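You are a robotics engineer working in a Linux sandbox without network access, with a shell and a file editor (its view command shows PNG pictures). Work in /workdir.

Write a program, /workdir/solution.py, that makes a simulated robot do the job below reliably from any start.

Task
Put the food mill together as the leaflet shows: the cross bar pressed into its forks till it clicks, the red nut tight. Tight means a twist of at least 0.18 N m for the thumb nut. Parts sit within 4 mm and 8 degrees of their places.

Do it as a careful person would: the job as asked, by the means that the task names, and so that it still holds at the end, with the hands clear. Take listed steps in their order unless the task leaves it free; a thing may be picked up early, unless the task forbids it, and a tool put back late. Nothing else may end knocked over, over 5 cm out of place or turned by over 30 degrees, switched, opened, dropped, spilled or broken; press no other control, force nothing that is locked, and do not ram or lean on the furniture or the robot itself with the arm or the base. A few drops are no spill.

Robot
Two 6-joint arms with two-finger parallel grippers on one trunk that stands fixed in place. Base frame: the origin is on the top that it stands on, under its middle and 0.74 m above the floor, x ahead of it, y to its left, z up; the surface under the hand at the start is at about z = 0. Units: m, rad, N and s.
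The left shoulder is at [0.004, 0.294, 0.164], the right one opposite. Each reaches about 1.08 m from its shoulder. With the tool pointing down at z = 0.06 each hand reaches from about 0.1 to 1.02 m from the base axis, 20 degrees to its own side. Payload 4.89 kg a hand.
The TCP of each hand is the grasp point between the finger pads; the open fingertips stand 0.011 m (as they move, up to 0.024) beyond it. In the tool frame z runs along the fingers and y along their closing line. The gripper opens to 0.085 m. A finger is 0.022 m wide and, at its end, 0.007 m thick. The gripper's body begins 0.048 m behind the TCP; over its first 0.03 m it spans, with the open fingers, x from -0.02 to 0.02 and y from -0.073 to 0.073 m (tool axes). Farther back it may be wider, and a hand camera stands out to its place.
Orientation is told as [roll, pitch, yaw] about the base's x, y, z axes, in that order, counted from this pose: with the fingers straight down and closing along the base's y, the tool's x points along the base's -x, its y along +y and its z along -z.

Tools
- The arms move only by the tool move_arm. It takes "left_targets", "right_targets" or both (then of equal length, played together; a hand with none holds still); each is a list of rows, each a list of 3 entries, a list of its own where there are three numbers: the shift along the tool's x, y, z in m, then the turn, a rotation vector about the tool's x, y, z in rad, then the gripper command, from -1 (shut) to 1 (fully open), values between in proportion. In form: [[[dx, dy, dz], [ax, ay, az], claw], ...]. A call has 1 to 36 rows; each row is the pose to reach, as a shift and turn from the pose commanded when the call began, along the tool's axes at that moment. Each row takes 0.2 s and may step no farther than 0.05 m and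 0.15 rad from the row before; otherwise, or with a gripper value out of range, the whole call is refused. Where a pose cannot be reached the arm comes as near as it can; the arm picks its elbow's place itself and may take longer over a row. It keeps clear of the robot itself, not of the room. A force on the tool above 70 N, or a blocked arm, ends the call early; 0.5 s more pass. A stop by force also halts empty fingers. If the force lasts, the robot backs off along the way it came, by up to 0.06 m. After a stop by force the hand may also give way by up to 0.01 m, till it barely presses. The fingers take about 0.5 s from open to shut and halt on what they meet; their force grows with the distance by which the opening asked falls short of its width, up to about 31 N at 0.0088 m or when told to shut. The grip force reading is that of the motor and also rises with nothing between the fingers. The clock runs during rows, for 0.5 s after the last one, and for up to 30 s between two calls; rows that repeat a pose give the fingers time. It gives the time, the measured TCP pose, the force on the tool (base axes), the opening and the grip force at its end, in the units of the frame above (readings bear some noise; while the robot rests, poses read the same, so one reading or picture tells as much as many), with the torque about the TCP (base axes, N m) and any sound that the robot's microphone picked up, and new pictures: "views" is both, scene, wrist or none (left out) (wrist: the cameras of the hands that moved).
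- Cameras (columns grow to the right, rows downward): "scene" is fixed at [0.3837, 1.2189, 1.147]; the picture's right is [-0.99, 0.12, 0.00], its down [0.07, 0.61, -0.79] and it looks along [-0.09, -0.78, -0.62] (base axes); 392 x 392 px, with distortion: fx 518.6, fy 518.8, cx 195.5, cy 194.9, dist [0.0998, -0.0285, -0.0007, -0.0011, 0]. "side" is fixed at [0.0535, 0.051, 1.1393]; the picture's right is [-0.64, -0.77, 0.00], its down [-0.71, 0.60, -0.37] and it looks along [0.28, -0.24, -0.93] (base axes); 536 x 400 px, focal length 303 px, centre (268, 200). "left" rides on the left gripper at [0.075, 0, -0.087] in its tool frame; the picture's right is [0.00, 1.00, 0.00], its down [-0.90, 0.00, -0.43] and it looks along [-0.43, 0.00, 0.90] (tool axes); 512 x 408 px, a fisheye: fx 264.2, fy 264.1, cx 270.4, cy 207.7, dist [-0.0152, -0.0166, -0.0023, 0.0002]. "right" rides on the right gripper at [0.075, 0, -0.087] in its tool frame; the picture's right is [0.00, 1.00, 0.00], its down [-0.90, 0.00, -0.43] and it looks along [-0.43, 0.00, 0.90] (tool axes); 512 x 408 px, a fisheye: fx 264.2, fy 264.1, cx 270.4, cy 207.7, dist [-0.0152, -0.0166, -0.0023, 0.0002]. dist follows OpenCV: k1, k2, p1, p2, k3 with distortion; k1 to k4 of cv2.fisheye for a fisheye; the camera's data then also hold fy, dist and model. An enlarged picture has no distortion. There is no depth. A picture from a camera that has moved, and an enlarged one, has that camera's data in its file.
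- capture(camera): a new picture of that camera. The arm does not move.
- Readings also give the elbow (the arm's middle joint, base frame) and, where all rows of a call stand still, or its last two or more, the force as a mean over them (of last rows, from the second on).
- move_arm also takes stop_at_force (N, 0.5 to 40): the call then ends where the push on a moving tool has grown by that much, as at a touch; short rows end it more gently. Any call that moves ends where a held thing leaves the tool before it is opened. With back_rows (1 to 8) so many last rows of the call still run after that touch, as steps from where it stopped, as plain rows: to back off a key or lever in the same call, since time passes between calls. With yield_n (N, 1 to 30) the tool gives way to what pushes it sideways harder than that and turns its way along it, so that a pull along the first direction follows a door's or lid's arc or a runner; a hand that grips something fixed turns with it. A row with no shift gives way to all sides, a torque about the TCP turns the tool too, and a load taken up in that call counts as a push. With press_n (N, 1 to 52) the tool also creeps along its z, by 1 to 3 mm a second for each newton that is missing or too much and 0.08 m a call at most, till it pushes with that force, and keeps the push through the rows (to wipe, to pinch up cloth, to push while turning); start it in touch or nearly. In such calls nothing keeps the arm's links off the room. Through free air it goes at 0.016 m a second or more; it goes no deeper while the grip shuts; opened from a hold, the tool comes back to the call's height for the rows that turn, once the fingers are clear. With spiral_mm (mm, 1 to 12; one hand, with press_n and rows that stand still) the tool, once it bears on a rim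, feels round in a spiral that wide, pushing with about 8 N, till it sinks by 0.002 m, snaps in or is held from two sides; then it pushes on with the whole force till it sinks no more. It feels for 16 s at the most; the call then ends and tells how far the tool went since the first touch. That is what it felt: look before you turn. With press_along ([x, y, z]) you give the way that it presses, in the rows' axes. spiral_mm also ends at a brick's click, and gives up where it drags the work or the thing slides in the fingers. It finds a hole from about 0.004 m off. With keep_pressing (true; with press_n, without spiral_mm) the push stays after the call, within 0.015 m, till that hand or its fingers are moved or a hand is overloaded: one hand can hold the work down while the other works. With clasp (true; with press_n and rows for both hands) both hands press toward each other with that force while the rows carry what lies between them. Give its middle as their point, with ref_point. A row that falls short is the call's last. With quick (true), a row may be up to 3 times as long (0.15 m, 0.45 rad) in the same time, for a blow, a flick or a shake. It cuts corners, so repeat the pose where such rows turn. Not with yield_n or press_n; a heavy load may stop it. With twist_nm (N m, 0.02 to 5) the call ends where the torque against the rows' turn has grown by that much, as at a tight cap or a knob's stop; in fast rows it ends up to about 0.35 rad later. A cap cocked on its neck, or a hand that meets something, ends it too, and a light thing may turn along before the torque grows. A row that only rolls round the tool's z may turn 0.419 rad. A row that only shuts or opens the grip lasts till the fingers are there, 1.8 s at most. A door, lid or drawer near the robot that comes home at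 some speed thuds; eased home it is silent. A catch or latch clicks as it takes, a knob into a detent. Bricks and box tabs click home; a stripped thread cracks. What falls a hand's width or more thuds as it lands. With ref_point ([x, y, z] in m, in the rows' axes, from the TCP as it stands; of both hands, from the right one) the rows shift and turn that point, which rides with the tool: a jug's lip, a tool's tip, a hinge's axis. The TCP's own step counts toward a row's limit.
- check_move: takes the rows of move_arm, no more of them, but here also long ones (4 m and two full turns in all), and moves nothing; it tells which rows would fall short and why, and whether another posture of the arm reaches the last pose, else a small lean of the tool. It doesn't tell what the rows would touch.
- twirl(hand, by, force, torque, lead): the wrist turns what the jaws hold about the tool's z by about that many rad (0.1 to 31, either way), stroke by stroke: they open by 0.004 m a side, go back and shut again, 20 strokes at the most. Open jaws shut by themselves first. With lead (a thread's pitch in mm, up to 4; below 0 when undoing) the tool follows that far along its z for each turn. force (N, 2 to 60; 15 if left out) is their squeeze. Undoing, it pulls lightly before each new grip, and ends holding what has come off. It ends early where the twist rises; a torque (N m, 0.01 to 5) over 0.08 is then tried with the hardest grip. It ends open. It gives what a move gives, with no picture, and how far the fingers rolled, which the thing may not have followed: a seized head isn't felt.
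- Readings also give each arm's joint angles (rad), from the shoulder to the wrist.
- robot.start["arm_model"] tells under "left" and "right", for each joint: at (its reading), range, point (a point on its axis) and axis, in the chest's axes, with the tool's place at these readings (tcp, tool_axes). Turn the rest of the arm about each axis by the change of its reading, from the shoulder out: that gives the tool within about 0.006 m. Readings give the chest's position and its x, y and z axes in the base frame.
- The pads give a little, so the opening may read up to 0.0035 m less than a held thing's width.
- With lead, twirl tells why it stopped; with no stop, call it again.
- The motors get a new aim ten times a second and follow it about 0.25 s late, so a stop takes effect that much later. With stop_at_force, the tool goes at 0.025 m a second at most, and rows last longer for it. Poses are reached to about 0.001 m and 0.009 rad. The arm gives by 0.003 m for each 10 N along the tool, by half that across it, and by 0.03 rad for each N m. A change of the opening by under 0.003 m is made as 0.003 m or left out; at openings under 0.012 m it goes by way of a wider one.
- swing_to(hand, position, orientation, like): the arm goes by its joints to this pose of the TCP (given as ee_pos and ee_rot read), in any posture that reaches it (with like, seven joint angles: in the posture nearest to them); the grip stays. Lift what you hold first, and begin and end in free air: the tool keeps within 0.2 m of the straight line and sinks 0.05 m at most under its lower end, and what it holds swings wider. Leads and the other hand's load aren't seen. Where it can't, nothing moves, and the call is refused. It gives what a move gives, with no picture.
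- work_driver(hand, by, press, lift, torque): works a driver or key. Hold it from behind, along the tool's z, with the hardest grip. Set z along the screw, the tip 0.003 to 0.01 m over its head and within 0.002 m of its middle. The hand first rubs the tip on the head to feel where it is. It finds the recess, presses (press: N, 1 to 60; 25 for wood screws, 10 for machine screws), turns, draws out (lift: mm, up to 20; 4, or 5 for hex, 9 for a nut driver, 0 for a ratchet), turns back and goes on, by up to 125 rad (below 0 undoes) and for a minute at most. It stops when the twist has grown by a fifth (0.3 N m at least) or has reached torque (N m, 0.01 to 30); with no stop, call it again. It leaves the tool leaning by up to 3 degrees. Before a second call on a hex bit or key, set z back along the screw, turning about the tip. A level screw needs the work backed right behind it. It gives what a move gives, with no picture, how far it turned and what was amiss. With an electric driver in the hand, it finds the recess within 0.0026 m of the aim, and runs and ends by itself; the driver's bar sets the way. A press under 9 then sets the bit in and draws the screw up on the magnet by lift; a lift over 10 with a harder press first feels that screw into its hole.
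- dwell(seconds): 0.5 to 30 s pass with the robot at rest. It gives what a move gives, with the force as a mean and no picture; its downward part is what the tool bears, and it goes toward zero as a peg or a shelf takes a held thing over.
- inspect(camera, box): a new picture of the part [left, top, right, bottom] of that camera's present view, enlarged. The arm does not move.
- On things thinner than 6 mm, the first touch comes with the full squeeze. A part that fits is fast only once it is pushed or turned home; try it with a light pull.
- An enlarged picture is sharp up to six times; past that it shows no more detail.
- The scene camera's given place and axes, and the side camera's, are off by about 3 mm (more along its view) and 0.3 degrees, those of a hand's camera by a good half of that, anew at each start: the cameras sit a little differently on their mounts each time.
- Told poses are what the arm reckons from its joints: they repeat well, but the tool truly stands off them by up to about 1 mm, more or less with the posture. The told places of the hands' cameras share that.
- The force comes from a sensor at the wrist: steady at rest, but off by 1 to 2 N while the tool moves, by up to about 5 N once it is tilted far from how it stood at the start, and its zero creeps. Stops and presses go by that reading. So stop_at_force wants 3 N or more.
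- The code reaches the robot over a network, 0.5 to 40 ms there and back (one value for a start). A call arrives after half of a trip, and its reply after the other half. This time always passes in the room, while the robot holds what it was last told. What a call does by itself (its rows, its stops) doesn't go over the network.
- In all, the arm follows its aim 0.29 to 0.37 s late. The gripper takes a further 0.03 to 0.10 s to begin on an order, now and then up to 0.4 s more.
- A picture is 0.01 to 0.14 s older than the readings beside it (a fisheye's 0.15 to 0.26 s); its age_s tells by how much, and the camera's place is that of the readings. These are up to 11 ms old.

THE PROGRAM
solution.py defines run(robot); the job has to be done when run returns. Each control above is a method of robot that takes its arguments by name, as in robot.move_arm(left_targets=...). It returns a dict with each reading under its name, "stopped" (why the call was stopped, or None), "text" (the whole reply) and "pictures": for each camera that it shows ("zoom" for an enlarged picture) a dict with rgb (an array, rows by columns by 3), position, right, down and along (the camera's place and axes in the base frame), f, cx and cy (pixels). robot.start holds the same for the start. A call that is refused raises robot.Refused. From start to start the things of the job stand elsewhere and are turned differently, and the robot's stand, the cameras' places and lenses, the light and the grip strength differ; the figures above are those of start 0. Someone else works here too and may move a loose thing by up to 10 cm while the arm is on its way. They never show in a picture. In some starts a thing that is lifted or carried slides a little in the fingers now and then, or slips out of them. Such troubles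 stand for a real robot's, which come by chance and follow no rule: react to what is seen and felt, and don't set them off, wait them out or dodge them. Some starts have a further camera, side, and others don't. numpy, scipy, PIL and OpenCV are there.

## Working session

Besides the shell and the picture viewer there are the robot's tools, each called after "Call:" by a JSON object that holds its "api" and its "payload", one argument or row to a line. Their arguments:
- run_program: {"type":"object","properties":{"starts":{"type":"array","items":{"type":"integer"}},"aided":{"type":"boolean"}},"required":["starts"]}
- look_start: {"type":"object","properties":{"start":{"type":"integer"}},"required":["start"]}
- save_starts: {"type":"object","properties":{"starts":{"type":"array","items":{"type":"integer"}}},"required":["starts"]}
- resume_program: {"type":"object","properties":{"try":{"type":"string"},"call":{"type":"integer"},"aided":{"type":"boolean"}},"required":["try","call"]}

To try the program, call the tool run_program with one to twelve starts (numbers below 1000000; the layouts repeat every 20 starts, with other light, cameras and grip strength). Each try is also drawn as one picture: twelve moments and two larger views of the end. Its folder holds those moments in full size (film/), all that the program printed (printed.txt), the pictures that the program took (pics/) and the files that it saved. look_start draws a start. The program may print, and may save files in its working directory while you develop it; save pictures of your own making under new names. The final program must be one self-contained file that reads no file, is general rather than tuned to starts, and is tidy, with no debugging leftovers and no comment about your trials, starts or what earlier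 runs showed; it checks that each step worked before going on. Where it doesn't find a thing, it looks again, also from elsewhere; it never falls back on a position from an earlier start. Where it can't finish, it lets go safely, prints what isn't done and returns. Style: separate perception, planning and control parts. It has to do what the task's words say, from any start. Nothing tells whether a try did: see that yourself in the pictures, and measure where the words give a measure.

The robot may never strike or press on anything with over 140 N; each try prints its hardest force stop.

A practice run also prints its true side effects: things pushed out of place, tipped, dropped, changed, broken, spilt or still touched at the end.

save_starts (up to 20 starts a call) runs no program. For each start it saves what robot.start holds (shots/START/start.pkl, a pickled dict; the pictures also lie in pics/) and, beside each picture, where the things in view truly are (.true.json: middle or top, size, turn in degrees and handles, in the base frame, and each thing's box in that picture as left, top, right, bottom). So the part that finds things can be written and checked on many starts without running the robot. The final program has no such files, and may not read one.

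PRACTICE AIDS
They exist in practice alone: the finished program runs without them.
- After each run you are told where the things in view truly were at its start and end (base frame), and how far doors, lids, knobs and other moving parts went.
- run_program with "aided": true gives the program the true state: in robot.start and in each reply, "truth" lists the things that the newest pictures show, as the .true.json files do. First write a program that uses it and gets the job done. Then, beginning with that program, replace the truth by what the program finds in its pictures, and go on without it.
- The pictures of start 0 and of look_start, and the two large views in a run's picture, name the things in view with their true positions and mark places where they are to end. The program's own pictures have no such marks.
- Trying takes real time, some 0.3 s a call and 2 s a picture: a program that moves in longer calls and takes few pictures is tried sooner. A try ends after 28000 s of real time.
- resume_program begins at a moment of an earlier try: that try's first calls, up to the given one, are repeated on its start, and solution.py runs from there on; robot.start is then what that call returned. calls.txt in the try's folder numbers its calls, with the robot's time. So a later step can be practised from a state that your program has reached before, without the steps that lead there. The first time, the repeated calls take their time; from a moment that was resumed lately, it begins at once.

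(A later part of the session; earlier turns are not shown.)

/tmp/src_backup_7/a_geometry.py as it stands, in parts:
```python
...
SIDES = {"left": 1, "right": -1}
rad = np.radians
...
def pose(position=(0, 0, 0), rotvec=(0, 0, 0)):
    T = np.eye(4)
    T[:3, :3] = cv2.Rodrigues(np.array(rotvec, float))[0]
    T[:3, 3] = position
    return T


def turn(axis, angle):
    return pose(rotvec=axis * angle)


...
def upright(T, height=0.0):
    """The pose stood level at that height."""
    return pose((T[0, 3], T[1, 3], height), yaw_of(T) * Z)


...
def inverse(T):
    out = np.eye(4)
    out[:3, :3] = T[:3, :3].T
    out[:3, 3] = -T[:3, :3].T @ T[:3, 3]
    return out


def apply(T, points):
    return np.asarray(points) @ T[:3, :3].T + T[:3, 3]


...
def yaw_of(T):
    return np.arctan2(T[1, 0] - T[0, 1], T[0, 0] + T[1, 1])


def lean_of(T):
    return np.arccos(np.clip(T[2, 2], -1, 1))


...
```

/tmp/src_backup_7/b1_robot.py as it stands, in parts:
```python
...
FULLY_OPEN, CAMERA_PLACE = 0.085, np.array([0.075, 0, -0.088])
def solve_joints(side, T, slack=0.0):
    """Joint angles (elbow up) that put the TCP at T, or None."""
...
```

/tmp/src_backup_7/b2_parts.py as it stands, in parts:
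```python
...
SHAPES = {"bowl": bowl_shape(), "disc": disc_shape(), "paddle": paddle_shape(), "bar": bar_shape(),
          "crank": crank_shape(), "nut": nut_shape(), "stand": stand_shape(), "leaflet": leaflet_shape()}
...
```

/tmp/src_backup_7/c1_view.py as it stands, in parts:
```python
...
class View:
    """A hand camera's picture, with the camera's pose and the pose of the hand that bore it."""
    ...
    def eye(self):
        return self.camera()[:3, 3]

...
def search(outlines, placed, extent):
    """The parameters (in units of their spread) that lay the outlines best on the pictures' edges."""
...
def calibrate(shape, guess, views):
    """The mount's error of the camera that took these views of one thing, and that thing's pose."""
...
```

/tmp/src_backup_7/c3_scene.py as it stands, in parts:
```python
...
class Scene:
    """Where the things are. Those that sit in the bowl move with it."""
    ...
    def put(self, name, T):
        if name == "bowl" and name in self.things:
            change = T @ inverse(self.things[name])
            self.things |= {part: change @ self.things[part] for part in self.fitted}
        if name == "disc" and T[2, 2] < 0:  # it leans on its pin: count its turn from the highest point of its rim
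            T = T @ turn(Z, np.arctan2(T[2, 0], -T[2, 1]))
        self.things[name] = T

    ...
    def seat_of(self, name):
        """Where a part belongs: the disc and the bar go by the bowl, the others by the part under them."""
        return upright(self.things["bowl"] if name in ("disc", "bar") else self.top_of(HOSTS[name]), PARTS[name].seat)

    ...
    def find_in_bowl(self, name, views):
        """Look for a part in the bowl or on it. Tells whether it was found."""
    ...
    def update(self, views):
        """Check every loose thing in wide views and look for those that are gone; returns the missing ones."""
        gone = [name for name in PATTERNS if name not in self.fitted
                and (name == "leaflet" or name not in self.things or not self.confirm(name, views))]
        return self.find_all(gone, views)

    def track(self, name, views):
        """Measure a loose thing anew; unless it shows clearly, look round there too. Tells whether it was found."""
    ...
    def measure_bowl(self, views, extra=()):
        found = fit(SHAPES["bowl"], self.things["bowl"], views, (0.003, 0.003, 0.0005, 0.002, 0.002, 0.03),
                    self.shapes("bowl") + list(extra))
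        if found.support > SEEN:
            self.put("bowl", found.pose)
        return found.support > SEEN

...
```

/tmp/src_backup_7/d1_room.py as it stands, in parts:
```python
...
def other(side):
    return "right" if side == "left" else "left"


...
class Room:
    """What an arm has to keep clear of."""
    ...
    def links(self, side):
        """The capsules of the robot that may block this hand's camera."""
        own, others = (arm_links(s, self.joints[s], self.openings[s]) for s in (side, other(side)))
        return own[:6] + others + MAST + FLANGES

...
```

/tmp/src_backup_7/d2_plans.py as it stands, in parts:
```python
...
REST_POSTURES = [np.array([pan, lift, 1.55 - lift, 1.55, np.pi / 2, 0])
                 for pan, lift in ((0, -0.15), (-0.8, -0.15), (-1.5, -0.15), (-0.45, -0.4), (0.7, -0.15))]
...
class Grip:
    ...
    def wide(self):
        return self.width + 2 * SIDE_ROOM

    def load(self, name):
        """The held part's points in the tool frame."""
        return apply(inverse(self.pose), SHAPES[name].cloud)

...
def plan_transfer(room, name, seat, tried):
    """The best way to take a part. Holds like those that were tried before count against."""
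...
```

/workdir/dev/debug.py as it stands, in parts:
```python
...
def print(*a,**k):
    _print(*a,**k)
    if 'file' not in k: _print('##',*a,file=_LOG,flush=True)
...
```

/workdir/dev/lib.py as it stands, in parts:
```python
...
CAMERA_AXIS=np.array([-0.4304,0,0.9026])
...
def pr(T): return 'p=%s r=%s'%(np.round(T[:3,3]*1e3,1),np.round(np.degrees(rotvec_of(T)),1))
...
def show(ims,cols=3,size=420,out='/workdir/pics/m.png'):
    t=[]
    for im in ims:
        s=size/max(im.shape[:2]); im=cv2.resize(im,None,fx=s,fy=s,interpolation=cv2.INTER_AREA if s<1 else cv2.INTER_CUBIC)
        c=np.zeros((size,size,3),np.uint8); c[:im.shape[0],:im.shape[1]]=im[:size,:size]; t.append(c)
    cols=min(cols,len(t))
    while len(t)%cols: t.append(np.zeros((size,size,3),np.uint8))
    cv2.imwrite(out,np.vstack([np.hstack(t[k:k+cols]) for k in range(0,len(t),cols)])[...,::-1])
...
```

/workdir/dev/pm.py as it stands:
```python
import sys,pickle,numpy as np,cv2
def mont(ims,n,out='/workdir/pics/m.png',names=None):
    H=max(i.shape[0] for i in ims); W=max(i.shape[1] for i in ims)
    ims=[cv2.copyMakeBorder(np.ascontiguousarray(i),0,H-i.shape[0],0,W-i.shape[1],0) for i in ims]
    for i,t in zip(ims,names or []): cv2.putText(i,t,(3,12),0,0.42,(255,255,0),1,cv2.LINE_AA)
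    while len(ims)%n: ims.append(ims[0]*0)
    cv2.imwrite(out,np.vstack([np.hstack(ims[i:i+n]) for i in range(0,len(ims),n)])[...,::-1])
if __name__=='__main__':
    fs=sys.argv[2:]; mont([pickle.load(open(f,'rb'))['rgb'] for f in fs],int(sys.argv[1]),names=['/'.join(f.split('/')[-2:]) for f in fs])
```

View /workdir/runs/043_start99/film.png

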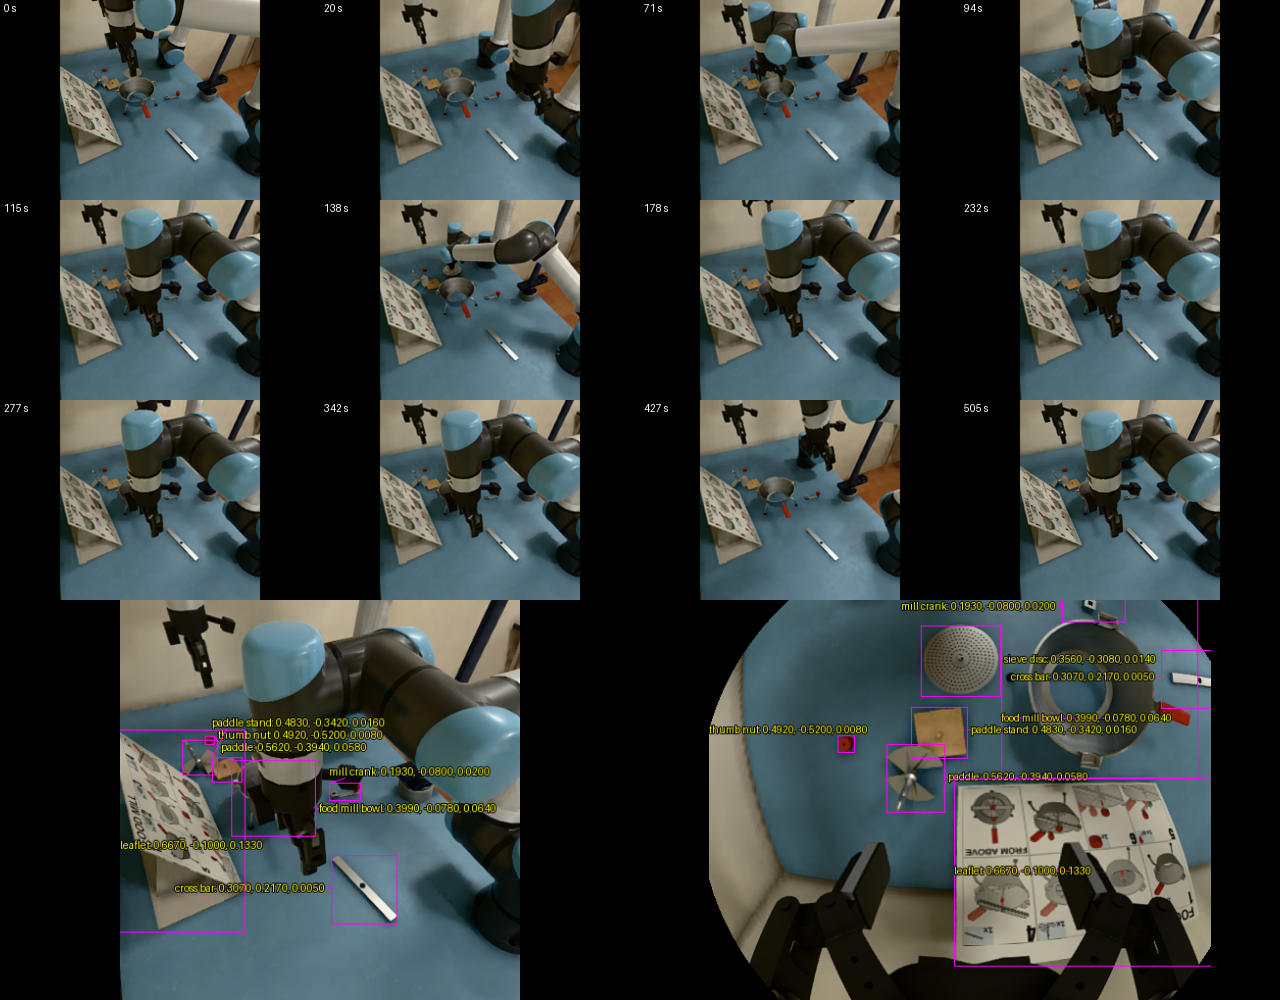

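View /workdir/runs/043_start98/film.png

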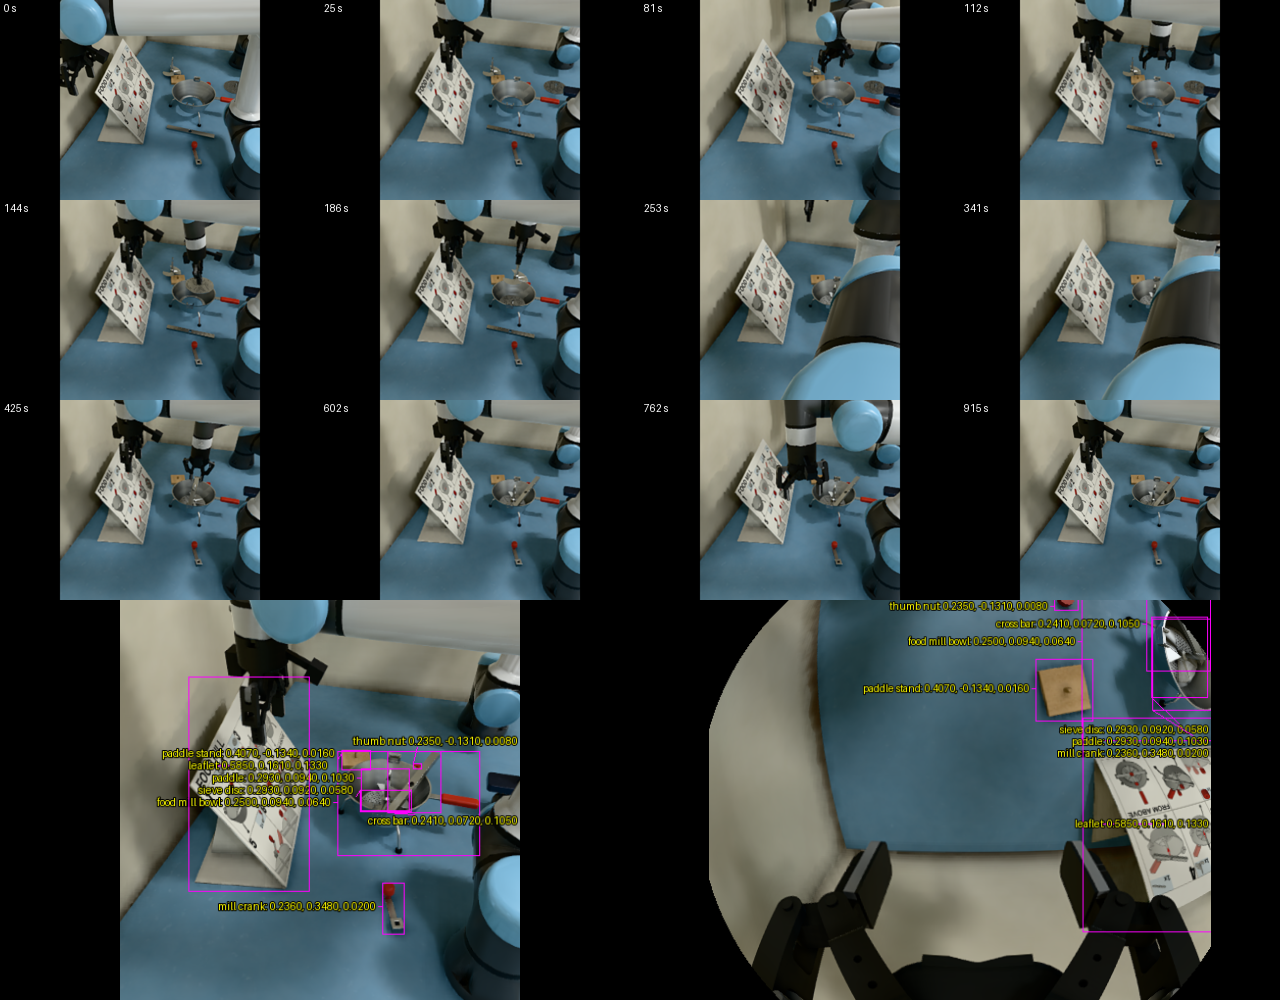

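```bash
cd /workdir && cat > dev/rp.py <<'EOF'
# views rebuilt from a run's pics folder
exec(open('/workdir/dev/lib.py').read())
import json
def pic_view(f,opening=0.085,mount=None,other_q=None):
    p=json.load(open(f[:-4]+'.json')); p['rgb']=cv2.imread(f)[...,::-1].copy()
    side='left' if 'left' in f.rsplit('/',1)[1] else 'right'
    C=np.eye(4); C[:3,:3]=np.c_[p['right'],p['down'],p['along']]; C[:3,3]=p['position']
    L=np.eye(4); L[:3,:3]=np.c_[Y,np.cross(CAMERA_AXIS,Y),CAMERA_AXIS]; L[:3,3]=CAMERA_PLACE
    H=C@inverse(L); u,_,v=np.linalg.svd(H[:3,:3]); H[:3,:3]=u@v
    q=solve_joints(side,H,0.3)
    room=Room({},np.zeros((0,4)),{side:q,other(side):REST_POSTURES[0] if other_q is None else other_q},{'left':0.085,'right':0.085})
    v=View(p,H,opening,np.eye(4) if mount is None else mount,room.links(side)); v.side=side; v.file=f; v.opening=opening
    return v
def wide_files(d): return [f for f in sorted(glob.glob(d+'/pics/*.png')) if re.search(r'/\d+_(left|right)\.png',f) and '/000_' not in f]
EOF
cat > dev/t30.py <<'EOF'
exec(open('/workdir/dev/rp.py').read())
d=sys.argv[1]; fs=wide_files(d); vs=[pic_view(f) for f in fs[:6]]
_f=fit
def fit(shape,guess,views,spread,blockers=(),frame=None):
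    r=_f(shape,guess,views,spread,blockers,frame)
    if shape is SHAPES['disc']: print('   fit',pr(guess),'->',pr(r.pose),'lean %.0f sup %.2f'%(np.degrees(lean_of(r.pose)),r.support))
    return r
s=Scene(); print(s.update(vs))
for n,T in s.things.items(): print(n,pr(T),'lean %.0f'%np.degrees(lean_of(T)))
pickle.dump((s.things,s.walls,s.edges),open('/tmp/sc.pkl','wb'))
room=Room(dict(s.things),s.walls,{k:REST_POSTURES[0] for k in SIDES},{k:0.085 for k in SIDES})
try: print(plan_transfer(room,'disc',s.seat_of('disc'),[]).aim)
except Trouble as t: print(t)
EOF
OMP_NUM_THREADS=1 python dev/t30.py runs/043_start105
```

```text
   fit p=[ 203. -226.    0.] r=[0. 0. 0.] -> p=[ 200.9 -226.2    1.6] r=[ 0.   0.  -0.1] lean 0 sup 0.75
   fit p=[ 203. -226.    0.] r=[0. 0. 0.] -> p=[ 201.  -226.1    3. ] r=[-0.  2.  0.] lean 2 sup 0.76
   fit p=[ 425. -337.    0.] r=[0. 0. 0.] -> p=[ 428.1 -338.2    0.8] r=[-0.  -0.  -0.1] lean 0 sup 0.44
   fit p=[ 425. -337.    0.] r=[0. 0. 0.] -> p=[ 428.6 -337.9    6. ] r=[-0.7  8.1 -1.8] lean 8 sup 0.51
   fit p=[ 173. -226.    0.] r=[0. 0. 0.] -> p=[ 172.3 -222.9   -0.1] r=[ 0. -0.  0.] lean 0 sup 0.12
   fit p=[ 173. -226.    0.] r=[0. 0. 0.] -> p=[ 195.9 -222.7    1.4] r=[ -5.3 -10.5   0.5] lean 12 sup 0.47
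   fit p=[ 203.7 -224.5   26.1] r=[-156.7   15.4   -0. ] -> p=[ 201.3 -231.4   25.7] r=[-156.8   14.6    0.2] lean 157 sup 0.53
   fit p=[ 203.7 -224.5   26.1] r=[-156.7   15.4   -0. ] -> p=[ 206.3 -221.7   13.1] r=[-179.1   10.5    2.2] lean 178 sup 0.82
   fit p=[ 420.9 -346.2   26.1] r=[-145.5  -65.9   15.9] -> p=[ 422.4 -337.7   25. ] r=[-142.9  -72.2   17.2] lean 157 sup 0.43
   fit p=[ 420.9 -346.2   26.1] r=[-145.5  -65.9   15.9] -> p=[ 423.2 -338.    17.2] r=[-151.2  -66.3   12. ] lean 163 sup 0.52
   fit p=[ 207.9 -244.1   26.1] r=[ -5.7 173.6 -34.4] -> p=[ 206.2 -233.6   25.8] r=[ -4.  173.9 -34.5] lean 157 sup 0.31
   fit p=[ 207.9 -244.1   26.1] r=[ -5.7 173.6 -34.4] -> p=[ 204.6 -230.7   12.6] r=[ -6.5 175.8 -27.9] lean 162 sup 0.62
[]
bowl p=[332.9  97.5  -0.3] r=[   0.     0.  -124.3] lean 0
leaflet p=[676.6  14.1   0. ] r=[ -0.  -0. -92.] lean 0
stand p=[ 433.7 -201.4    2.1] r=[-0. -0.  0.] lean 0
crank p=[443.4 402.5  -0.2] r=[ -0.    0.  153.8] lean 0
bar p=[101.8  51.    0. ] r=[ 0.   0.  85.1] lean 0
disc p=[ 206.3 -221.7   13.1] r=[-151.4  -94.9    1.3] lean 178
paddle p=[ 423.7 -339.1   -0.3] r=[-0.   0.1  4.5] lean 0
nut p=[ 321.1 -200.5   -0.1] r=[ 0.  -0.  -0.1] lean 0
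no hand can get at the disc
```

```bash
cd /workdir && ls runs/043_start99/pics/*.png | xargs -n1 basename | tr '\n' ' '; echo; ls runs/043_start98/pics/*.png | xargs -n1 basename | tr '\n' ' '
```

```text
000_left.png 000_right.png 000_scene.png 000_side.png 009_left.png 011_left.png 014_left.png 018_right.png 020_right.png 023_right.png 029_left.png 033_left.png 036_left.png 041_right.png 044_right.png 048_right.png 055_left.png 056_zoom.png 060_left.png 061_zoom.png 075_left.png 077_left.png 080_left.png 083_right.png 086_right.png 088_right.png 092_right.png 093_zoom.png 096_right.png 097_zoom.png 101_left.png 103_left.png 105_left.png 110_right.png 112_right.png 115_right.png 119_left.png 121_left.png 123_left.png 127_right.png 129_right.png 131_right.png 135_left.png 137_left.png 139_left.png 143_right.png 145_right.png 147_right.png 151_left.png 153_left.png 155_left.png 158_right.png 161_right.png 163_right.png 167_left.png 169_left.png 171_left.png 174_right.png 177_right.png 179_right.png 183_left.png 185_left.png 187_left.png 190_right.png 192_right.png 194_right.png 198_left.png 200_left.png 202_left.png 205_right.png 207_right.png 209_right.png 
000_left.png 000_right.png 000_scene.png 000_side.png 009_left.png 012_left.png 014_left.png 018_right.png 021_right.png 023_right.png 029_left.png 032_left.png 036_left.png 042_right.png 045_right.png 049_right.png 054_right.png 055_zoom.png 059_right.png 060_zoom.png 069_right.png 070_zoom.png 076_right.png 077_zoom.png 081_right.png 082_zoom.png 085_right.png 086_zoom.png 093_right.png 094_zoom.png 095_zoom.png 098_right.png 099_zoom.png 100_zoom.png 107_right.png 108_zoom.png 113_right.png 114_zoom.png 117_right.png 118_zoom.png 130_left.png 133_left.png 136_left.png 139_left.png 141_left.png 143_left.png 147_right.png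 150_right.png 152_right.png 158_right.png 159_zoom.png 162_right.png 163_zoom.png 170_right.png 171_zoom.png 172_zoom.png 178_right.png 179_zoom.png 183_right.png 184_zoom.png 193_right.png 194_zoom.png 197_right.png 198_zoom.png 202_right.png 203_zoom.png 216_right.png 217_zoom.png 220_right.png 221_zoom.png 231_left.png 233_left.png 236_left.png 239_left.png 241_left.png 243_left.png 247_right.png 249_right.png 251_right.png 255_left.png 257_left.png 259_left.png 262_right.png 264_right.png 266_right.png 270_left.png 272_left.png 274_left.png 277_right.png 279_right.png 281_right.png 285_left.png 287_left.png 289_left.png 292_right.png 294_right.png 296_right.png 301_left.png 303_left.png 306_left.png 310_left.png 312_left.png 315_left.png 319_left.png 321_left.png 324_left.png 327_left.png 329_left.png 332_left.png 334_left.png 336_left.png 339_right.png 341_right.png 343_right.png 346_left.png 348_left.png 351_left.png 354_right.png 356_right.png 358_right.png 361_left.png 363_left.png 365_left.png 368_right.png 370_right.png 373_right.png 
```

```bash
cd /workdir && cat > dev/t31.py <<'EOF'
exec(open('/workdir/dev/rp.py').read())
d='runs/043_start99'; fs=wide_files(d); vs=[pic_view(f) for f in fs[:6]]
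s=Scene(); print(s.update(vs))
_f=fit
def fit(shape,guess,views,spread,blockers=(),frame=None):
    r=_f(shape,guess,views,spread,blockers,frame)
    if shape is SHAPES['disc']: print('   fit',pr(guess),'->',pr(r.pose),'lean %.0f sup %.2f'%(np.degrees(lean_of(r.pose)),r.support))
    return r
for n,T in s.things.items(): print(n,pr(T),'lean %.0f'%np.degrees(lean_of(T)))
s.things.pop('disc')
vs=[pic_view(f'{d}/pics/{n}.png') for n in '075_left 077_left 080_left 083_right 086_right 088_right'.split()]
print(s.update(vs)); T=s.things['disc']; print(pr(T),'lean %.0f'%np.degrees(lean_of(T)))
vs=[pic_view(f'{d}/pics/{n}.png') for n in '101_left 103_left 105_left 110_right 112_right 115_right'.split()]
print(s.update(vs)); T=s.things['disc']; print(pr(T),'lean %.0f'%np.degrees(lean_of(T)))
show([cv2.imread(f'{d}/pics/{n}.png')[...,::-1] for n in ('092_right','093_zoom','096_right','097_zoom')]+[cv2.imread(f'runs/043_start98/pics/{n}.png')[...,::-1] for n in ('220_right','221_zoom','231_left','233_left','236_left')],3,460)
EOF
OMP_NUM_THREADS=1 python dev/t31.py
```

```text
[]
bowl p=[ 395.6 -122.9   -0.4] r=[ 0.  -0.  -4.5] lean 0
leaflet p=[ 672.3 -102.8    0. ] r=[  0.   0. -88.] lean 0
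stand p=[ 482.7 -344.4   -0.3] r=[ 0.  -0.   5.3] lean 0
crank p=[226.5 -86.1  -0.8] r=[-0.  -0.  80.4] lean 0
bar p=[307.  217.1  -1.1] r=[ -0.   -0.  101.6] lean 0
disc p=[ 325.8 -413.7   -2. ] r=[-0.   0.   0.1] lean 0
paddle p=[ 553.8 -394.6    0.5] r=[  0.1   0.  103.4] lean 0
nut p=[ 491.4 -521.6   -0.1] r=[-0.  -0.  -0.2] lean 0
   fit p=[ 341. -379.    0.] r=[0. 0. 0.] -> p=[ 339.4 -377.8   -2.4] r=[ 0.  -0.   0.1] lean 0 sup 0.83
   fit p=[ 338. -409.    0.] r=[0. 0. 0.] -> p=[ 339.  -401.6   -0.4] r=[-0. -0.  0.] lean 0 sup 0.12
   fit p=[ 338. -409.    0.] r=[0. 0. 0.] -> p=[ 340.1 -385.1  -10.7] r=[-0.9 -0.1  0.2] lean 1 sup 0.71
   fit p=[ 344. -349.    0.] r=[0. 0. 0.] -> p=[ 341.3 -359.6    1. ] r=[-0.  0. -0.] lean 0 sup 0.29
   fit p=[ 344. -349.    0.] r=[0. 0. 0.] -> p=[ 337.  -366.4    6. ] r=[ 2.8 -0.7 -0. ] lean 3 sup 0.47
[]
p=[ 339.4 -377.8   -2.4] r=[ 0.  -0.   0.1] lean 0
   fit p=[ 339.4 -377.8    0. ] r=[0.  0.  0.1] -> p=[ 340.6 -373.8   -0. ] r=[-0.   0.   0.1] lean 0 sup 0.04
   fit p=[ 339.4 -377.8   -2.4] r=[ 0.  -0.   0.1] -> p=[ 340.9 -373.3   -4.6] r=[-0.2  0.8  0. ] lean 1 sup 0.04
   fit p=[ 359. -310.    0.] r=[0. 0. 0.] -> p=[ 356.4 -309.    -0.3] r=[0.  0.  0.2] lean 0 sup 0.84
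   fit p=[ 341. -334.    0.] r=[0. 0. 0.] -> p=[ 342.6 -329.9   -0. ] r=[0. 0. 0.] lean 0 sup 0.12
   fit p=[ 341. -334.    0.] r=[0. 0. 0.] -> p=[ 355.1 -319.9  -12.4] r=[ 1.1 -1.4  0.4] lean 2 sup 0.49
   fit p=[ 368. -280.    0.] r=[0. 0. 0.] -> p=[ 371.7 -279.6   -0. ] r=[0.  0.  0.1] lean 0 sup 0.09
   fit p=[ 368. -280.    0.] r=[0. 0. 0.] -> p=[ 356.  -290.1   10.4] r=[-0.3  2.   0.5] lean 2 sup 0.31
[]
p=[ 356.4 -309.    -0.3] r=[0.  0.  0.2] lean 0
```

View /workdir/pics/m.png

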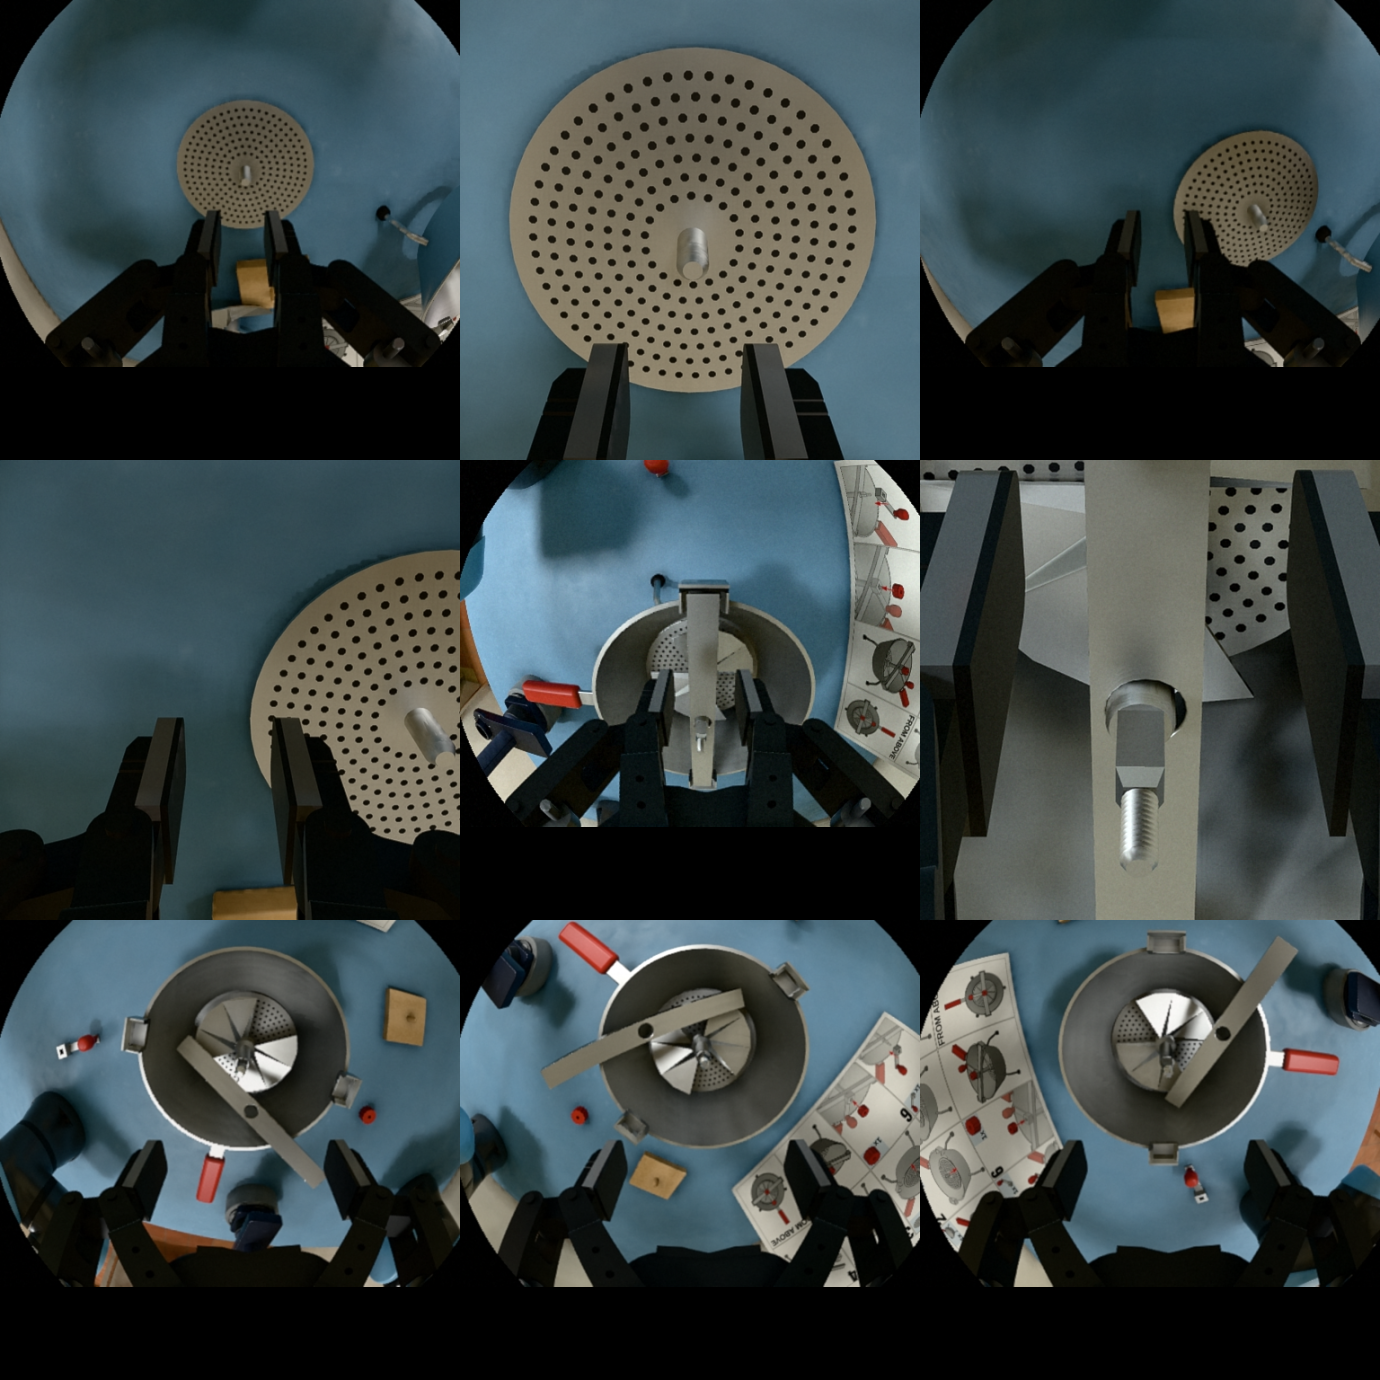

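```bash
cd /workdir && cat >> dev/rp.py <<'EOF'
def zoom_view(f,wide):
    p=json.load(open(f[:-4]+'.json')); p['rgb']=cv2.imread(f)[...,::-1].copy()
    v=View(p,wide.hand,wide.opening,wide.mount,wide.links); v.opening=wide.opening; return v
def calibrated(d,fs,scene):
    """mounts from the two triples after the survey"""
    m={}
    for k in (6,9):
        vs=[pic_view(f) for f in fs[k:k+3]]; mount,T=calibrate(SHAPES['bowl'],scene.things['bowl'],vs); m[vs[0].side]=mount; scene.put('bowl',T)
    return m
def trace_fits(*names):
    global fit
    _f=fit
    def fit(shape,guess,views,spread,blockers=(),frame=None):
        r=_f(shape,guess,views,spread,blockers,frame)
        if any(shape is SHAPES[n] for n in names): print('   fit',pr(guess),'->',pr(r.pose),'lean %.0f low %.1f sup %.2f'%(np.degrees(lean_of(r.pose)),1e3*apply(r.pose,shape.points)[:,2].min(),r.support))
        return r
EOF
cat > dev/t31.py <<'EOF'
exec(open('/workdir/dev/rp.py').read())
d='runs/043_start99'; fs=wide_files(d); vs=[pic_view(f) for f in fs[:6]]
s=Scene(); print(s.update(vs)); m=calibrated(d,fs,s)
s.things['disc']=pose((0.3394,-0.3778,0))
trace_fits('disc')
w=pic_view(f'{d}/pics/096_right.png',0.024,m['right']); z=zoom_view(f'{d}/pics/097_zoom.png',w)
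print(s.track('disc',[w,z])); T=s.things['disc']; print(pr(T),'lean %.0f'%np.degrees(lean_of(T)))
vs=[pic_view(f'{d}/pics/{n}.png',mount=m[n.split('_')[1]]) for n in '101_left 103_left 105_left 110_right 112_right 115_right'.split()]
print(s.update(vs)); T=s.things['disc']; print(pr(T),'lean %.0f'%np.degrees(lean_of(T)))
EOF
cat > dev/t32.py <<'EOF'
exec(open('/workdir/dev/rp.py').read())
d='runs/043_start98'; fs=wide_files(d); vs=[pic_view(f) for f in fs[:6]]
s=Scene(); print(s.update(vs)); m=calibrated(d,fs,s)
B=s.things['bowl']
s.things['disc']=s.seat_of('disc'); s.things['paddle']=upright(B,0.047)@turn(Z,rad(-179)-yaw_of(B)); s.fitted=['disc','paddle']; s.things.pop('bar')
pickle.dump((s.things,s.edges,s.walls,m),open('/tmp/s98.pkl','wb'))
trace_fits('bar')
def V(names): return [pic_view(f'{d}/pics/{n}.png',mount=m[n.split('_')[1]]) for n in names.split()]
vs=V('231_left 233_left 236_left'); print(s.measure_bowl(vs), s.find_in_bowl('bar',vs))
vs=V('239_left 241_left 243_left 247_right 249_right 251_right'); print(s.update(vs)); print({n:pr(T) for n,T in s.things.items()})
EOF
(OMP_NUM_THREADS=1 python dev/t31.py > /tmp/a.txt 2>&1 &  OMP_NUM_THREADS=1 python dev/t32.py > /tmp/b.txt 2>&1; wait); cat /tmp/a.txt; echo; cat /tmp/b.txt; sed -n 195,330p runs/043_start98/calls.txt | awk '{printf "%s:%s:%s ", $1,$2,substr($4,1,4)}'
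```

```text
[]
   fit p=[ 339.4 -377.8    0. ] r=[0. 0. 0.] -> p=[ 341.1 -374.     0.2] r=[ 0.   0.  -0.6] lean 0 low 0.2 sup 0.09
   fit p=[ 339.4 -377.8    0. ] r=[0. 0. 0.] -> p=[ 336.4 -373.    -1.5] r=[1.1 2.5 1.2] lean 3 low -4.4 sup 0.09
   fit p=[ 347. -307.    0.] r=[0. 0. 0.] -> p=[ 356.7 -308.     0. ] r=[-0.1 -0.  -0.5] lean 0 low -0.1 sup 0.93
   fit p=[ 332. -280.    0.] r=[0. 0. 0.] -> p=[ 333.  -279.6    0.4] r=[-0.  -0.   0.2] lean 0 low 0.4 sup 0.16
   fit p=[ 332. -280.    0.] r=[0. 0. 0.] -> p=[ 342.1 -283.5    9.7] r=[-3.6  6.6  1.8] lean 8 low 1.7 sup 0.20
   fit p=[ 317. -307.    0.] r=[0. 0. 0.] -> p=[ 319.6 -306.    -0.1] r=[-0.   0.   0.2] lean 0 low -0.1 sup 0.15
   fit p=[ 317. -307.    0.] r=[0. 0. 0.] -> p=[ 330.3 -304.8   13.7] r=[-8.2 -5.4  0.2] lean 10 low 3.4 sup 0.17
True
p=[ 356.7 -308.     0. ] r=[-0.1 -0.  -0.5] lean 0
   fit p=[ 356.7 -308.     0. ] r=[ 0.   0.  -0.5] -> p=[ 356.5 -308.2   -0.3] r=[ 0.  -0.  -0.1] lean 0 low -0.3 sup 0.86
[]
p=[ 356.5 -308.2   -0.3] r=[ 0.  -0.  -0.1] lean 0

[]
   fit p=[295.2  93.2 118. ] r=[ 0.   0.  89.3] -> p=[293.6  90.3 123.4] r=[ 0.6 -2.4 88.3] lean 2 low 119.7 sup 0.27
   fit p=[295.2  93.2 118. ] r=[  0.    0.  104.3] -> p=[292.3  96.6 119.8] r=[ 0.2  0.2 89.4] lean 0 low 119.7 sup 0.26
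   fit p=[295.2  93.2 118. ] r=[  0.    0.  119.3] -> p=[302.5  92.6 107.9] r=[ -5.1  -0.6 120.5] lean 4 low 101.3 sup 0.18
   fit p=[295.2  93.2 118. ] r=[  0.    0.  134.3] -> p=[302.5  92.6 107.9] r=[ -5.1  -2.  120.8] lean 5 low 102.2 sup 0.18
   fit p=[295.2  93.2 118. ] r=[  0.    0.  149.3] -> p=[298.7  88.8 112.1] r=[ -2.3   3.3 129.8] lean 3 low 106.7 sup 0.15
   fit p=[295.2  93.2 118. ] r=[  0.    0.  164.3] -> p=[288.4  90.2 113.5] r=[  3.7   3.8 177.6] lean 3 low 108.8 sup 0.22
   fit p=[295.2  93.2 118. ] r=[  0.    0.  179.3] -> p=[288.6  90.2 113.4] r=[  3.9   2.1 177.9] lean 3 low 108.7 sup 0.20
   fit p=[295.2  93.2 118. ] r=[  -0.    -0.  -165.7] -> p=[291.7  83.6 116.3] r=[  -4.4   -1.2 -152.9] lean 3 low 110.3 sup 0.18
   fit p=[295.2  93.2 118. ] r=[  -0.    -0.  -150.7] -> p=[289.3  91.  114.3] r=[  -4.7   -2.7 -136.6] lean 4 low 106.7 sup 0.25
   fit p=[295.2  93.2 118. ] r=[  -0.    -0.  -135.7] -> p=[286.4  87.8 116. ] r=[  -5.4   -2.5 -136. ] lean 5 low 107.7 sup 0.26
   fit p=[295.2  93.2 118. ] r=[  -0.    -0.  -120.7] -> p=[283.2  91.6 110.4] r=[  -2.6   -2.4 -121.9] lean 3 low 105.2 sup 0.29
   fit p=[295.2  93.2 118. ] r=[  -0.    -0.  -105.7] -> p=[287.4  97.9 121.8] r=[ -0.5  -1.2 -98.3] lean 1 low 119.8 sup 0.29
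   fit p=[295.2  93.2 118. ] r=[ -0.   -0.  -90.7] -> p=[293.7  91.7 126.9] r=[  1.    0.9 -91.8] lean 1 low 124.6 sup 0.27
   fit p=[295.2  93.2 118. ] r=[  0.    0.  -75.7] -> p=[292.2  96.7 119.3] r=[ -1.3   0.7 -90.5] lean 1 low 118.5 sup 0.23
   fit p=[295.2  93.2 118. ] r=[  0.    0.  -60.7] -> p=[303.  92. 108.] r=[  1.9  -2.3 -59.4] lean 3 low 105.7 sup 0.18
   fit p=[295.2  93.2 118. ] r=[  0.    0.  -45.7] -> p=[303.   91.7 108.7] r=[  2.   -2.6 -59.2] lean 3 low 106.1 sup 0.18
   fit p=[295.2  93.2 118. ] r=[  0.    0.  -30.7] -> p=[305.6  94.2 115.5] r=[ -2.2  -1.5 -28.5] lean 3 low 111.6 sup 0.12
   fit p=[295.2  93.2 118. ] r=[  0.    0.  -15.7] -> p=[288.8  89.6 107.9] r=[ 5.1  4.8 -2.8] lean 7 low 98.1 sup 0.19
   fit p=[295.2  93.2 118. ] r=[ 0.   0.  -0.7] -> p=[288.9  90.  112.3] r=[-0.9  2.2 -1.7] lean 2 low 108.2 sup 0.20
   fit p=[295.2  93.2 118. ] r=[ 0.   0.  14.3] -> p=[295.9  86.  105.4] r=[ 1.7  6.1 31.4] lean 6 low 95.2 sup 0.20
   fit p=[295.2  93.2 118. ] r=[ 0.   0.  29.3] -> p=[289.3  91.  114.1] r=[-2.   3.5 43.2] lean 4 low 107.0 sup 0.26
   fit p=[295.2  93.2 118. ] r=[ 0.   0.  44.3] -> p=[285.3  97.3 105.2] r=[-3.8  4.2 58.7] lean 5 low 95.6 sup 0.32
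   fit p=[295.2  93.2 118. ] r=[ 0.   0.  59.3] -> p=[284.3  94.1 108.6] r=[-2.9  2.8 58.3] lean 4 low 101.6 sup 0.31
   fit p=[295.2  93.2 118. ] r=[ 0.   0.  74.3] -> p=[287.7  99.7 121.9] r=[-0.8  2.  82. ] lean 2 low 118.5 sup 0.28
True False
   fit p=[626.7 -40.1   0. ] r=[ 0.  0. 10.] -> p=[629.  -34.3  -0.4] r=[ 0.   0.  10.4] lean 0 low -0.4 sup 0.82
   fit p=[200.2  26.2   0. ] r=[ 0.  0. 92.] -> p=[206.2  25.6  -0.1] r=[ 0.   0.  87.2] lean 0 low -0.1 sup 0.07
   fit p=[200.2  26.2   0. ] r=[ 0.  0. 92.] -> p=[199.4  28.    1.2] r=[-1.   0.5 79.7] lean 1 low -0.6 sup 0.12
   fit p=[584.7 -49.1   0. ] r=[ 0.  0. 10.] -> p=[583.6 -45.2   0.1] r=[ 0.  -0.  12.6] lean 0 low 0.1 sup 0.36
   fit p=[584.7 -49.1   0. ] r=[ 0.  0. 10.] -> p=[584.2 -44.2   4.3] r=[ 5.3  1.4 12.6] lean 5 low 1.9 sup 0.36
   fit p=[631.2 -48.9  10. ] r=[-89.8  -7.9   7.9] -> p=[634.  -47.4  10.2] r=[-89.5 -11.1  11.1] lean 90 low 0.2 sup 0.70
   fit p=[631.2 -48.9  10. ] r=[-89.8  -7.9   7.9] -> p=[634.4 -53.5  12.5] r=[-89.5  -8.3   8.2] lean 90 low 2.3 sup 0.69
   fit p=[667.2 -42.9  10. ] r=[-89.8  -7.9   7.9] -> p=[667.1 -37.3  10.5] r=[-89.7  -8.2   8.2] lean 90 low 0.5 sup 0.73
   fit p=[667.2 -42.9  10. ] r=[-89.8  -7.9   7.9] -> p=[666.  -47.7  -1.7] r=[-89.   -8.3   8. ] lean 89 low -12.1 sup 0.68
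   fit p=[601.2 -54.9  10. ] r=[-89.8  -7.9   7.9] -> p=[602.2 -59.4  10. ] r=[-89.7  -8.2   8.2] lean 90 low -0.0 sup 0.52
   fit p=[601.2 -54.9  10. ] r=[-89.8  -7.9   7.9] -> p=[600.8 -59.7  12.5] r=[-89.7 -10.8   5.5] lean 90 low -3.6 sup 0.48
[]
{'bowl': 'p=[296.   92.6   1. ] r=[ 0.   0.  89.3]', 'leaflet': 'p=[587.5 167.2   0. ] r=[  0.   0. -80.]', 'stand': 'p=[ 407.7 -134.6    1.8] r=[-0.   0.  15.8]', 'crank': 'p=[224.3 380.3  -1. ] r=[  -0.     0.  -157.5]', 'disc': 'p=[295.9  92.6  43.4] r=[-0.1 -0.  89.3]', 'paddle': 'p=[295.9  92.6  46.4] r=[   0.1   -0.  -179.2]', 'nut': 'p=[ 236.4 -132.5    0.8] r=[ 0.  -0.   0.5]', 'bar': 'p=[667.1 -37.3  10.5] r=[-89.7  -8.2   8.2]'}
195:484.2:move 196:484.3:capt 197:489.4:move 198:489.4:capt 199:494.5:move 200:495.9:move 201:496.0:capt 202:517.3:move 203:517.3:capt 204:521.4:move 205:521.5:capt 206:525.5:move 207:525.6:capt 208:527.9:move 209:530.8:move 210:532.4:move 211:532.4:capt 212:536.5:move 213:536.6:capt 214:540.7:move 215:540.7:capt 216:563.0:move 217:565.9:move 218:565.9:capt 219:570.0:move 220:570.1:capt 221:574.2:move 222:574.2:capt 223:576.5:move 224:579.4:move 225:579.4:capt 226:583.5:move 227:583.5:capt 228:587.6:move 229:587.7:capt 230:601.5:move 231:604.4:move 232:604.4:capt 233:608.5:move 234:608.6:capt 235:612.7:move 236:612.7:capt 237:615.0:move 238:617.9:move 239:617.9:capt 240:622.0:move 241:622.0:capt 242:626.1:move 243:626.2:capt 244:639.3:move 245:642.2:move 246:642.2:capt 247:646.3:move 248:646.3:capt 249:650.4:move 250:650.5:capt 251:652.7:move 252:655.6:move 253:655.6:capt 254:659.7:move 255:659.8:capt 256:663.9:move 257:663.9:capt 258:683.6:move 259:688.8:move 260:691.2:move 261:691.2:capt 262:696.3:move 263:696.4:capt 264:701.5:move 265:702.9:move 266:702.9:capt 267:723.5:move 268:725.3:move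 269:725.4:capt 270:734.1:move 271:734.1:capt 272:745.7:move 273:747.8:move 274:747.8:capt 275:757.8:move 276:761.7:move 277:761.7:capt 278:767.4:move 279:767.5:capt 280:774.7:move 281:778.5:move 282:778.6:capt 283:789.5:move 284:791.4:move 285:791.4:capt 286:801.6:move 287:801.6:capt 288:812.2:move 289:812.2:capt 290:816.3:move 291:816.3:capt 292:820.4:move 293:820.4:capt 294:822.7:move 295:825.6:move 296:825.6:capt 297:829.7:move 298:829.7:capt 299:833.8:move 300:833.9:capt 301:845.3:move 302:848.1:move 303:848.2:capt 304:852.2:move 305:852.3:capt 306:856.4:move 307:856.4:capt 308:858.7:move 309:861.5:move 310:861.6:capt 311:865.7:move 312:865.7:capt 313:869.8:move 314:869.8:capt 315:880.9:move 316:883.8:move 317:883.8:capt 318:887.9:move 319:887.9:capt 320:892.0:move 321:892.0:capt 322:894.3:move 323:897.2:move 324:897.2:capt 325:901.3:move 326:901.3:capt 327:905.4:move 328:905.4:capt 329:914.9:move 
```

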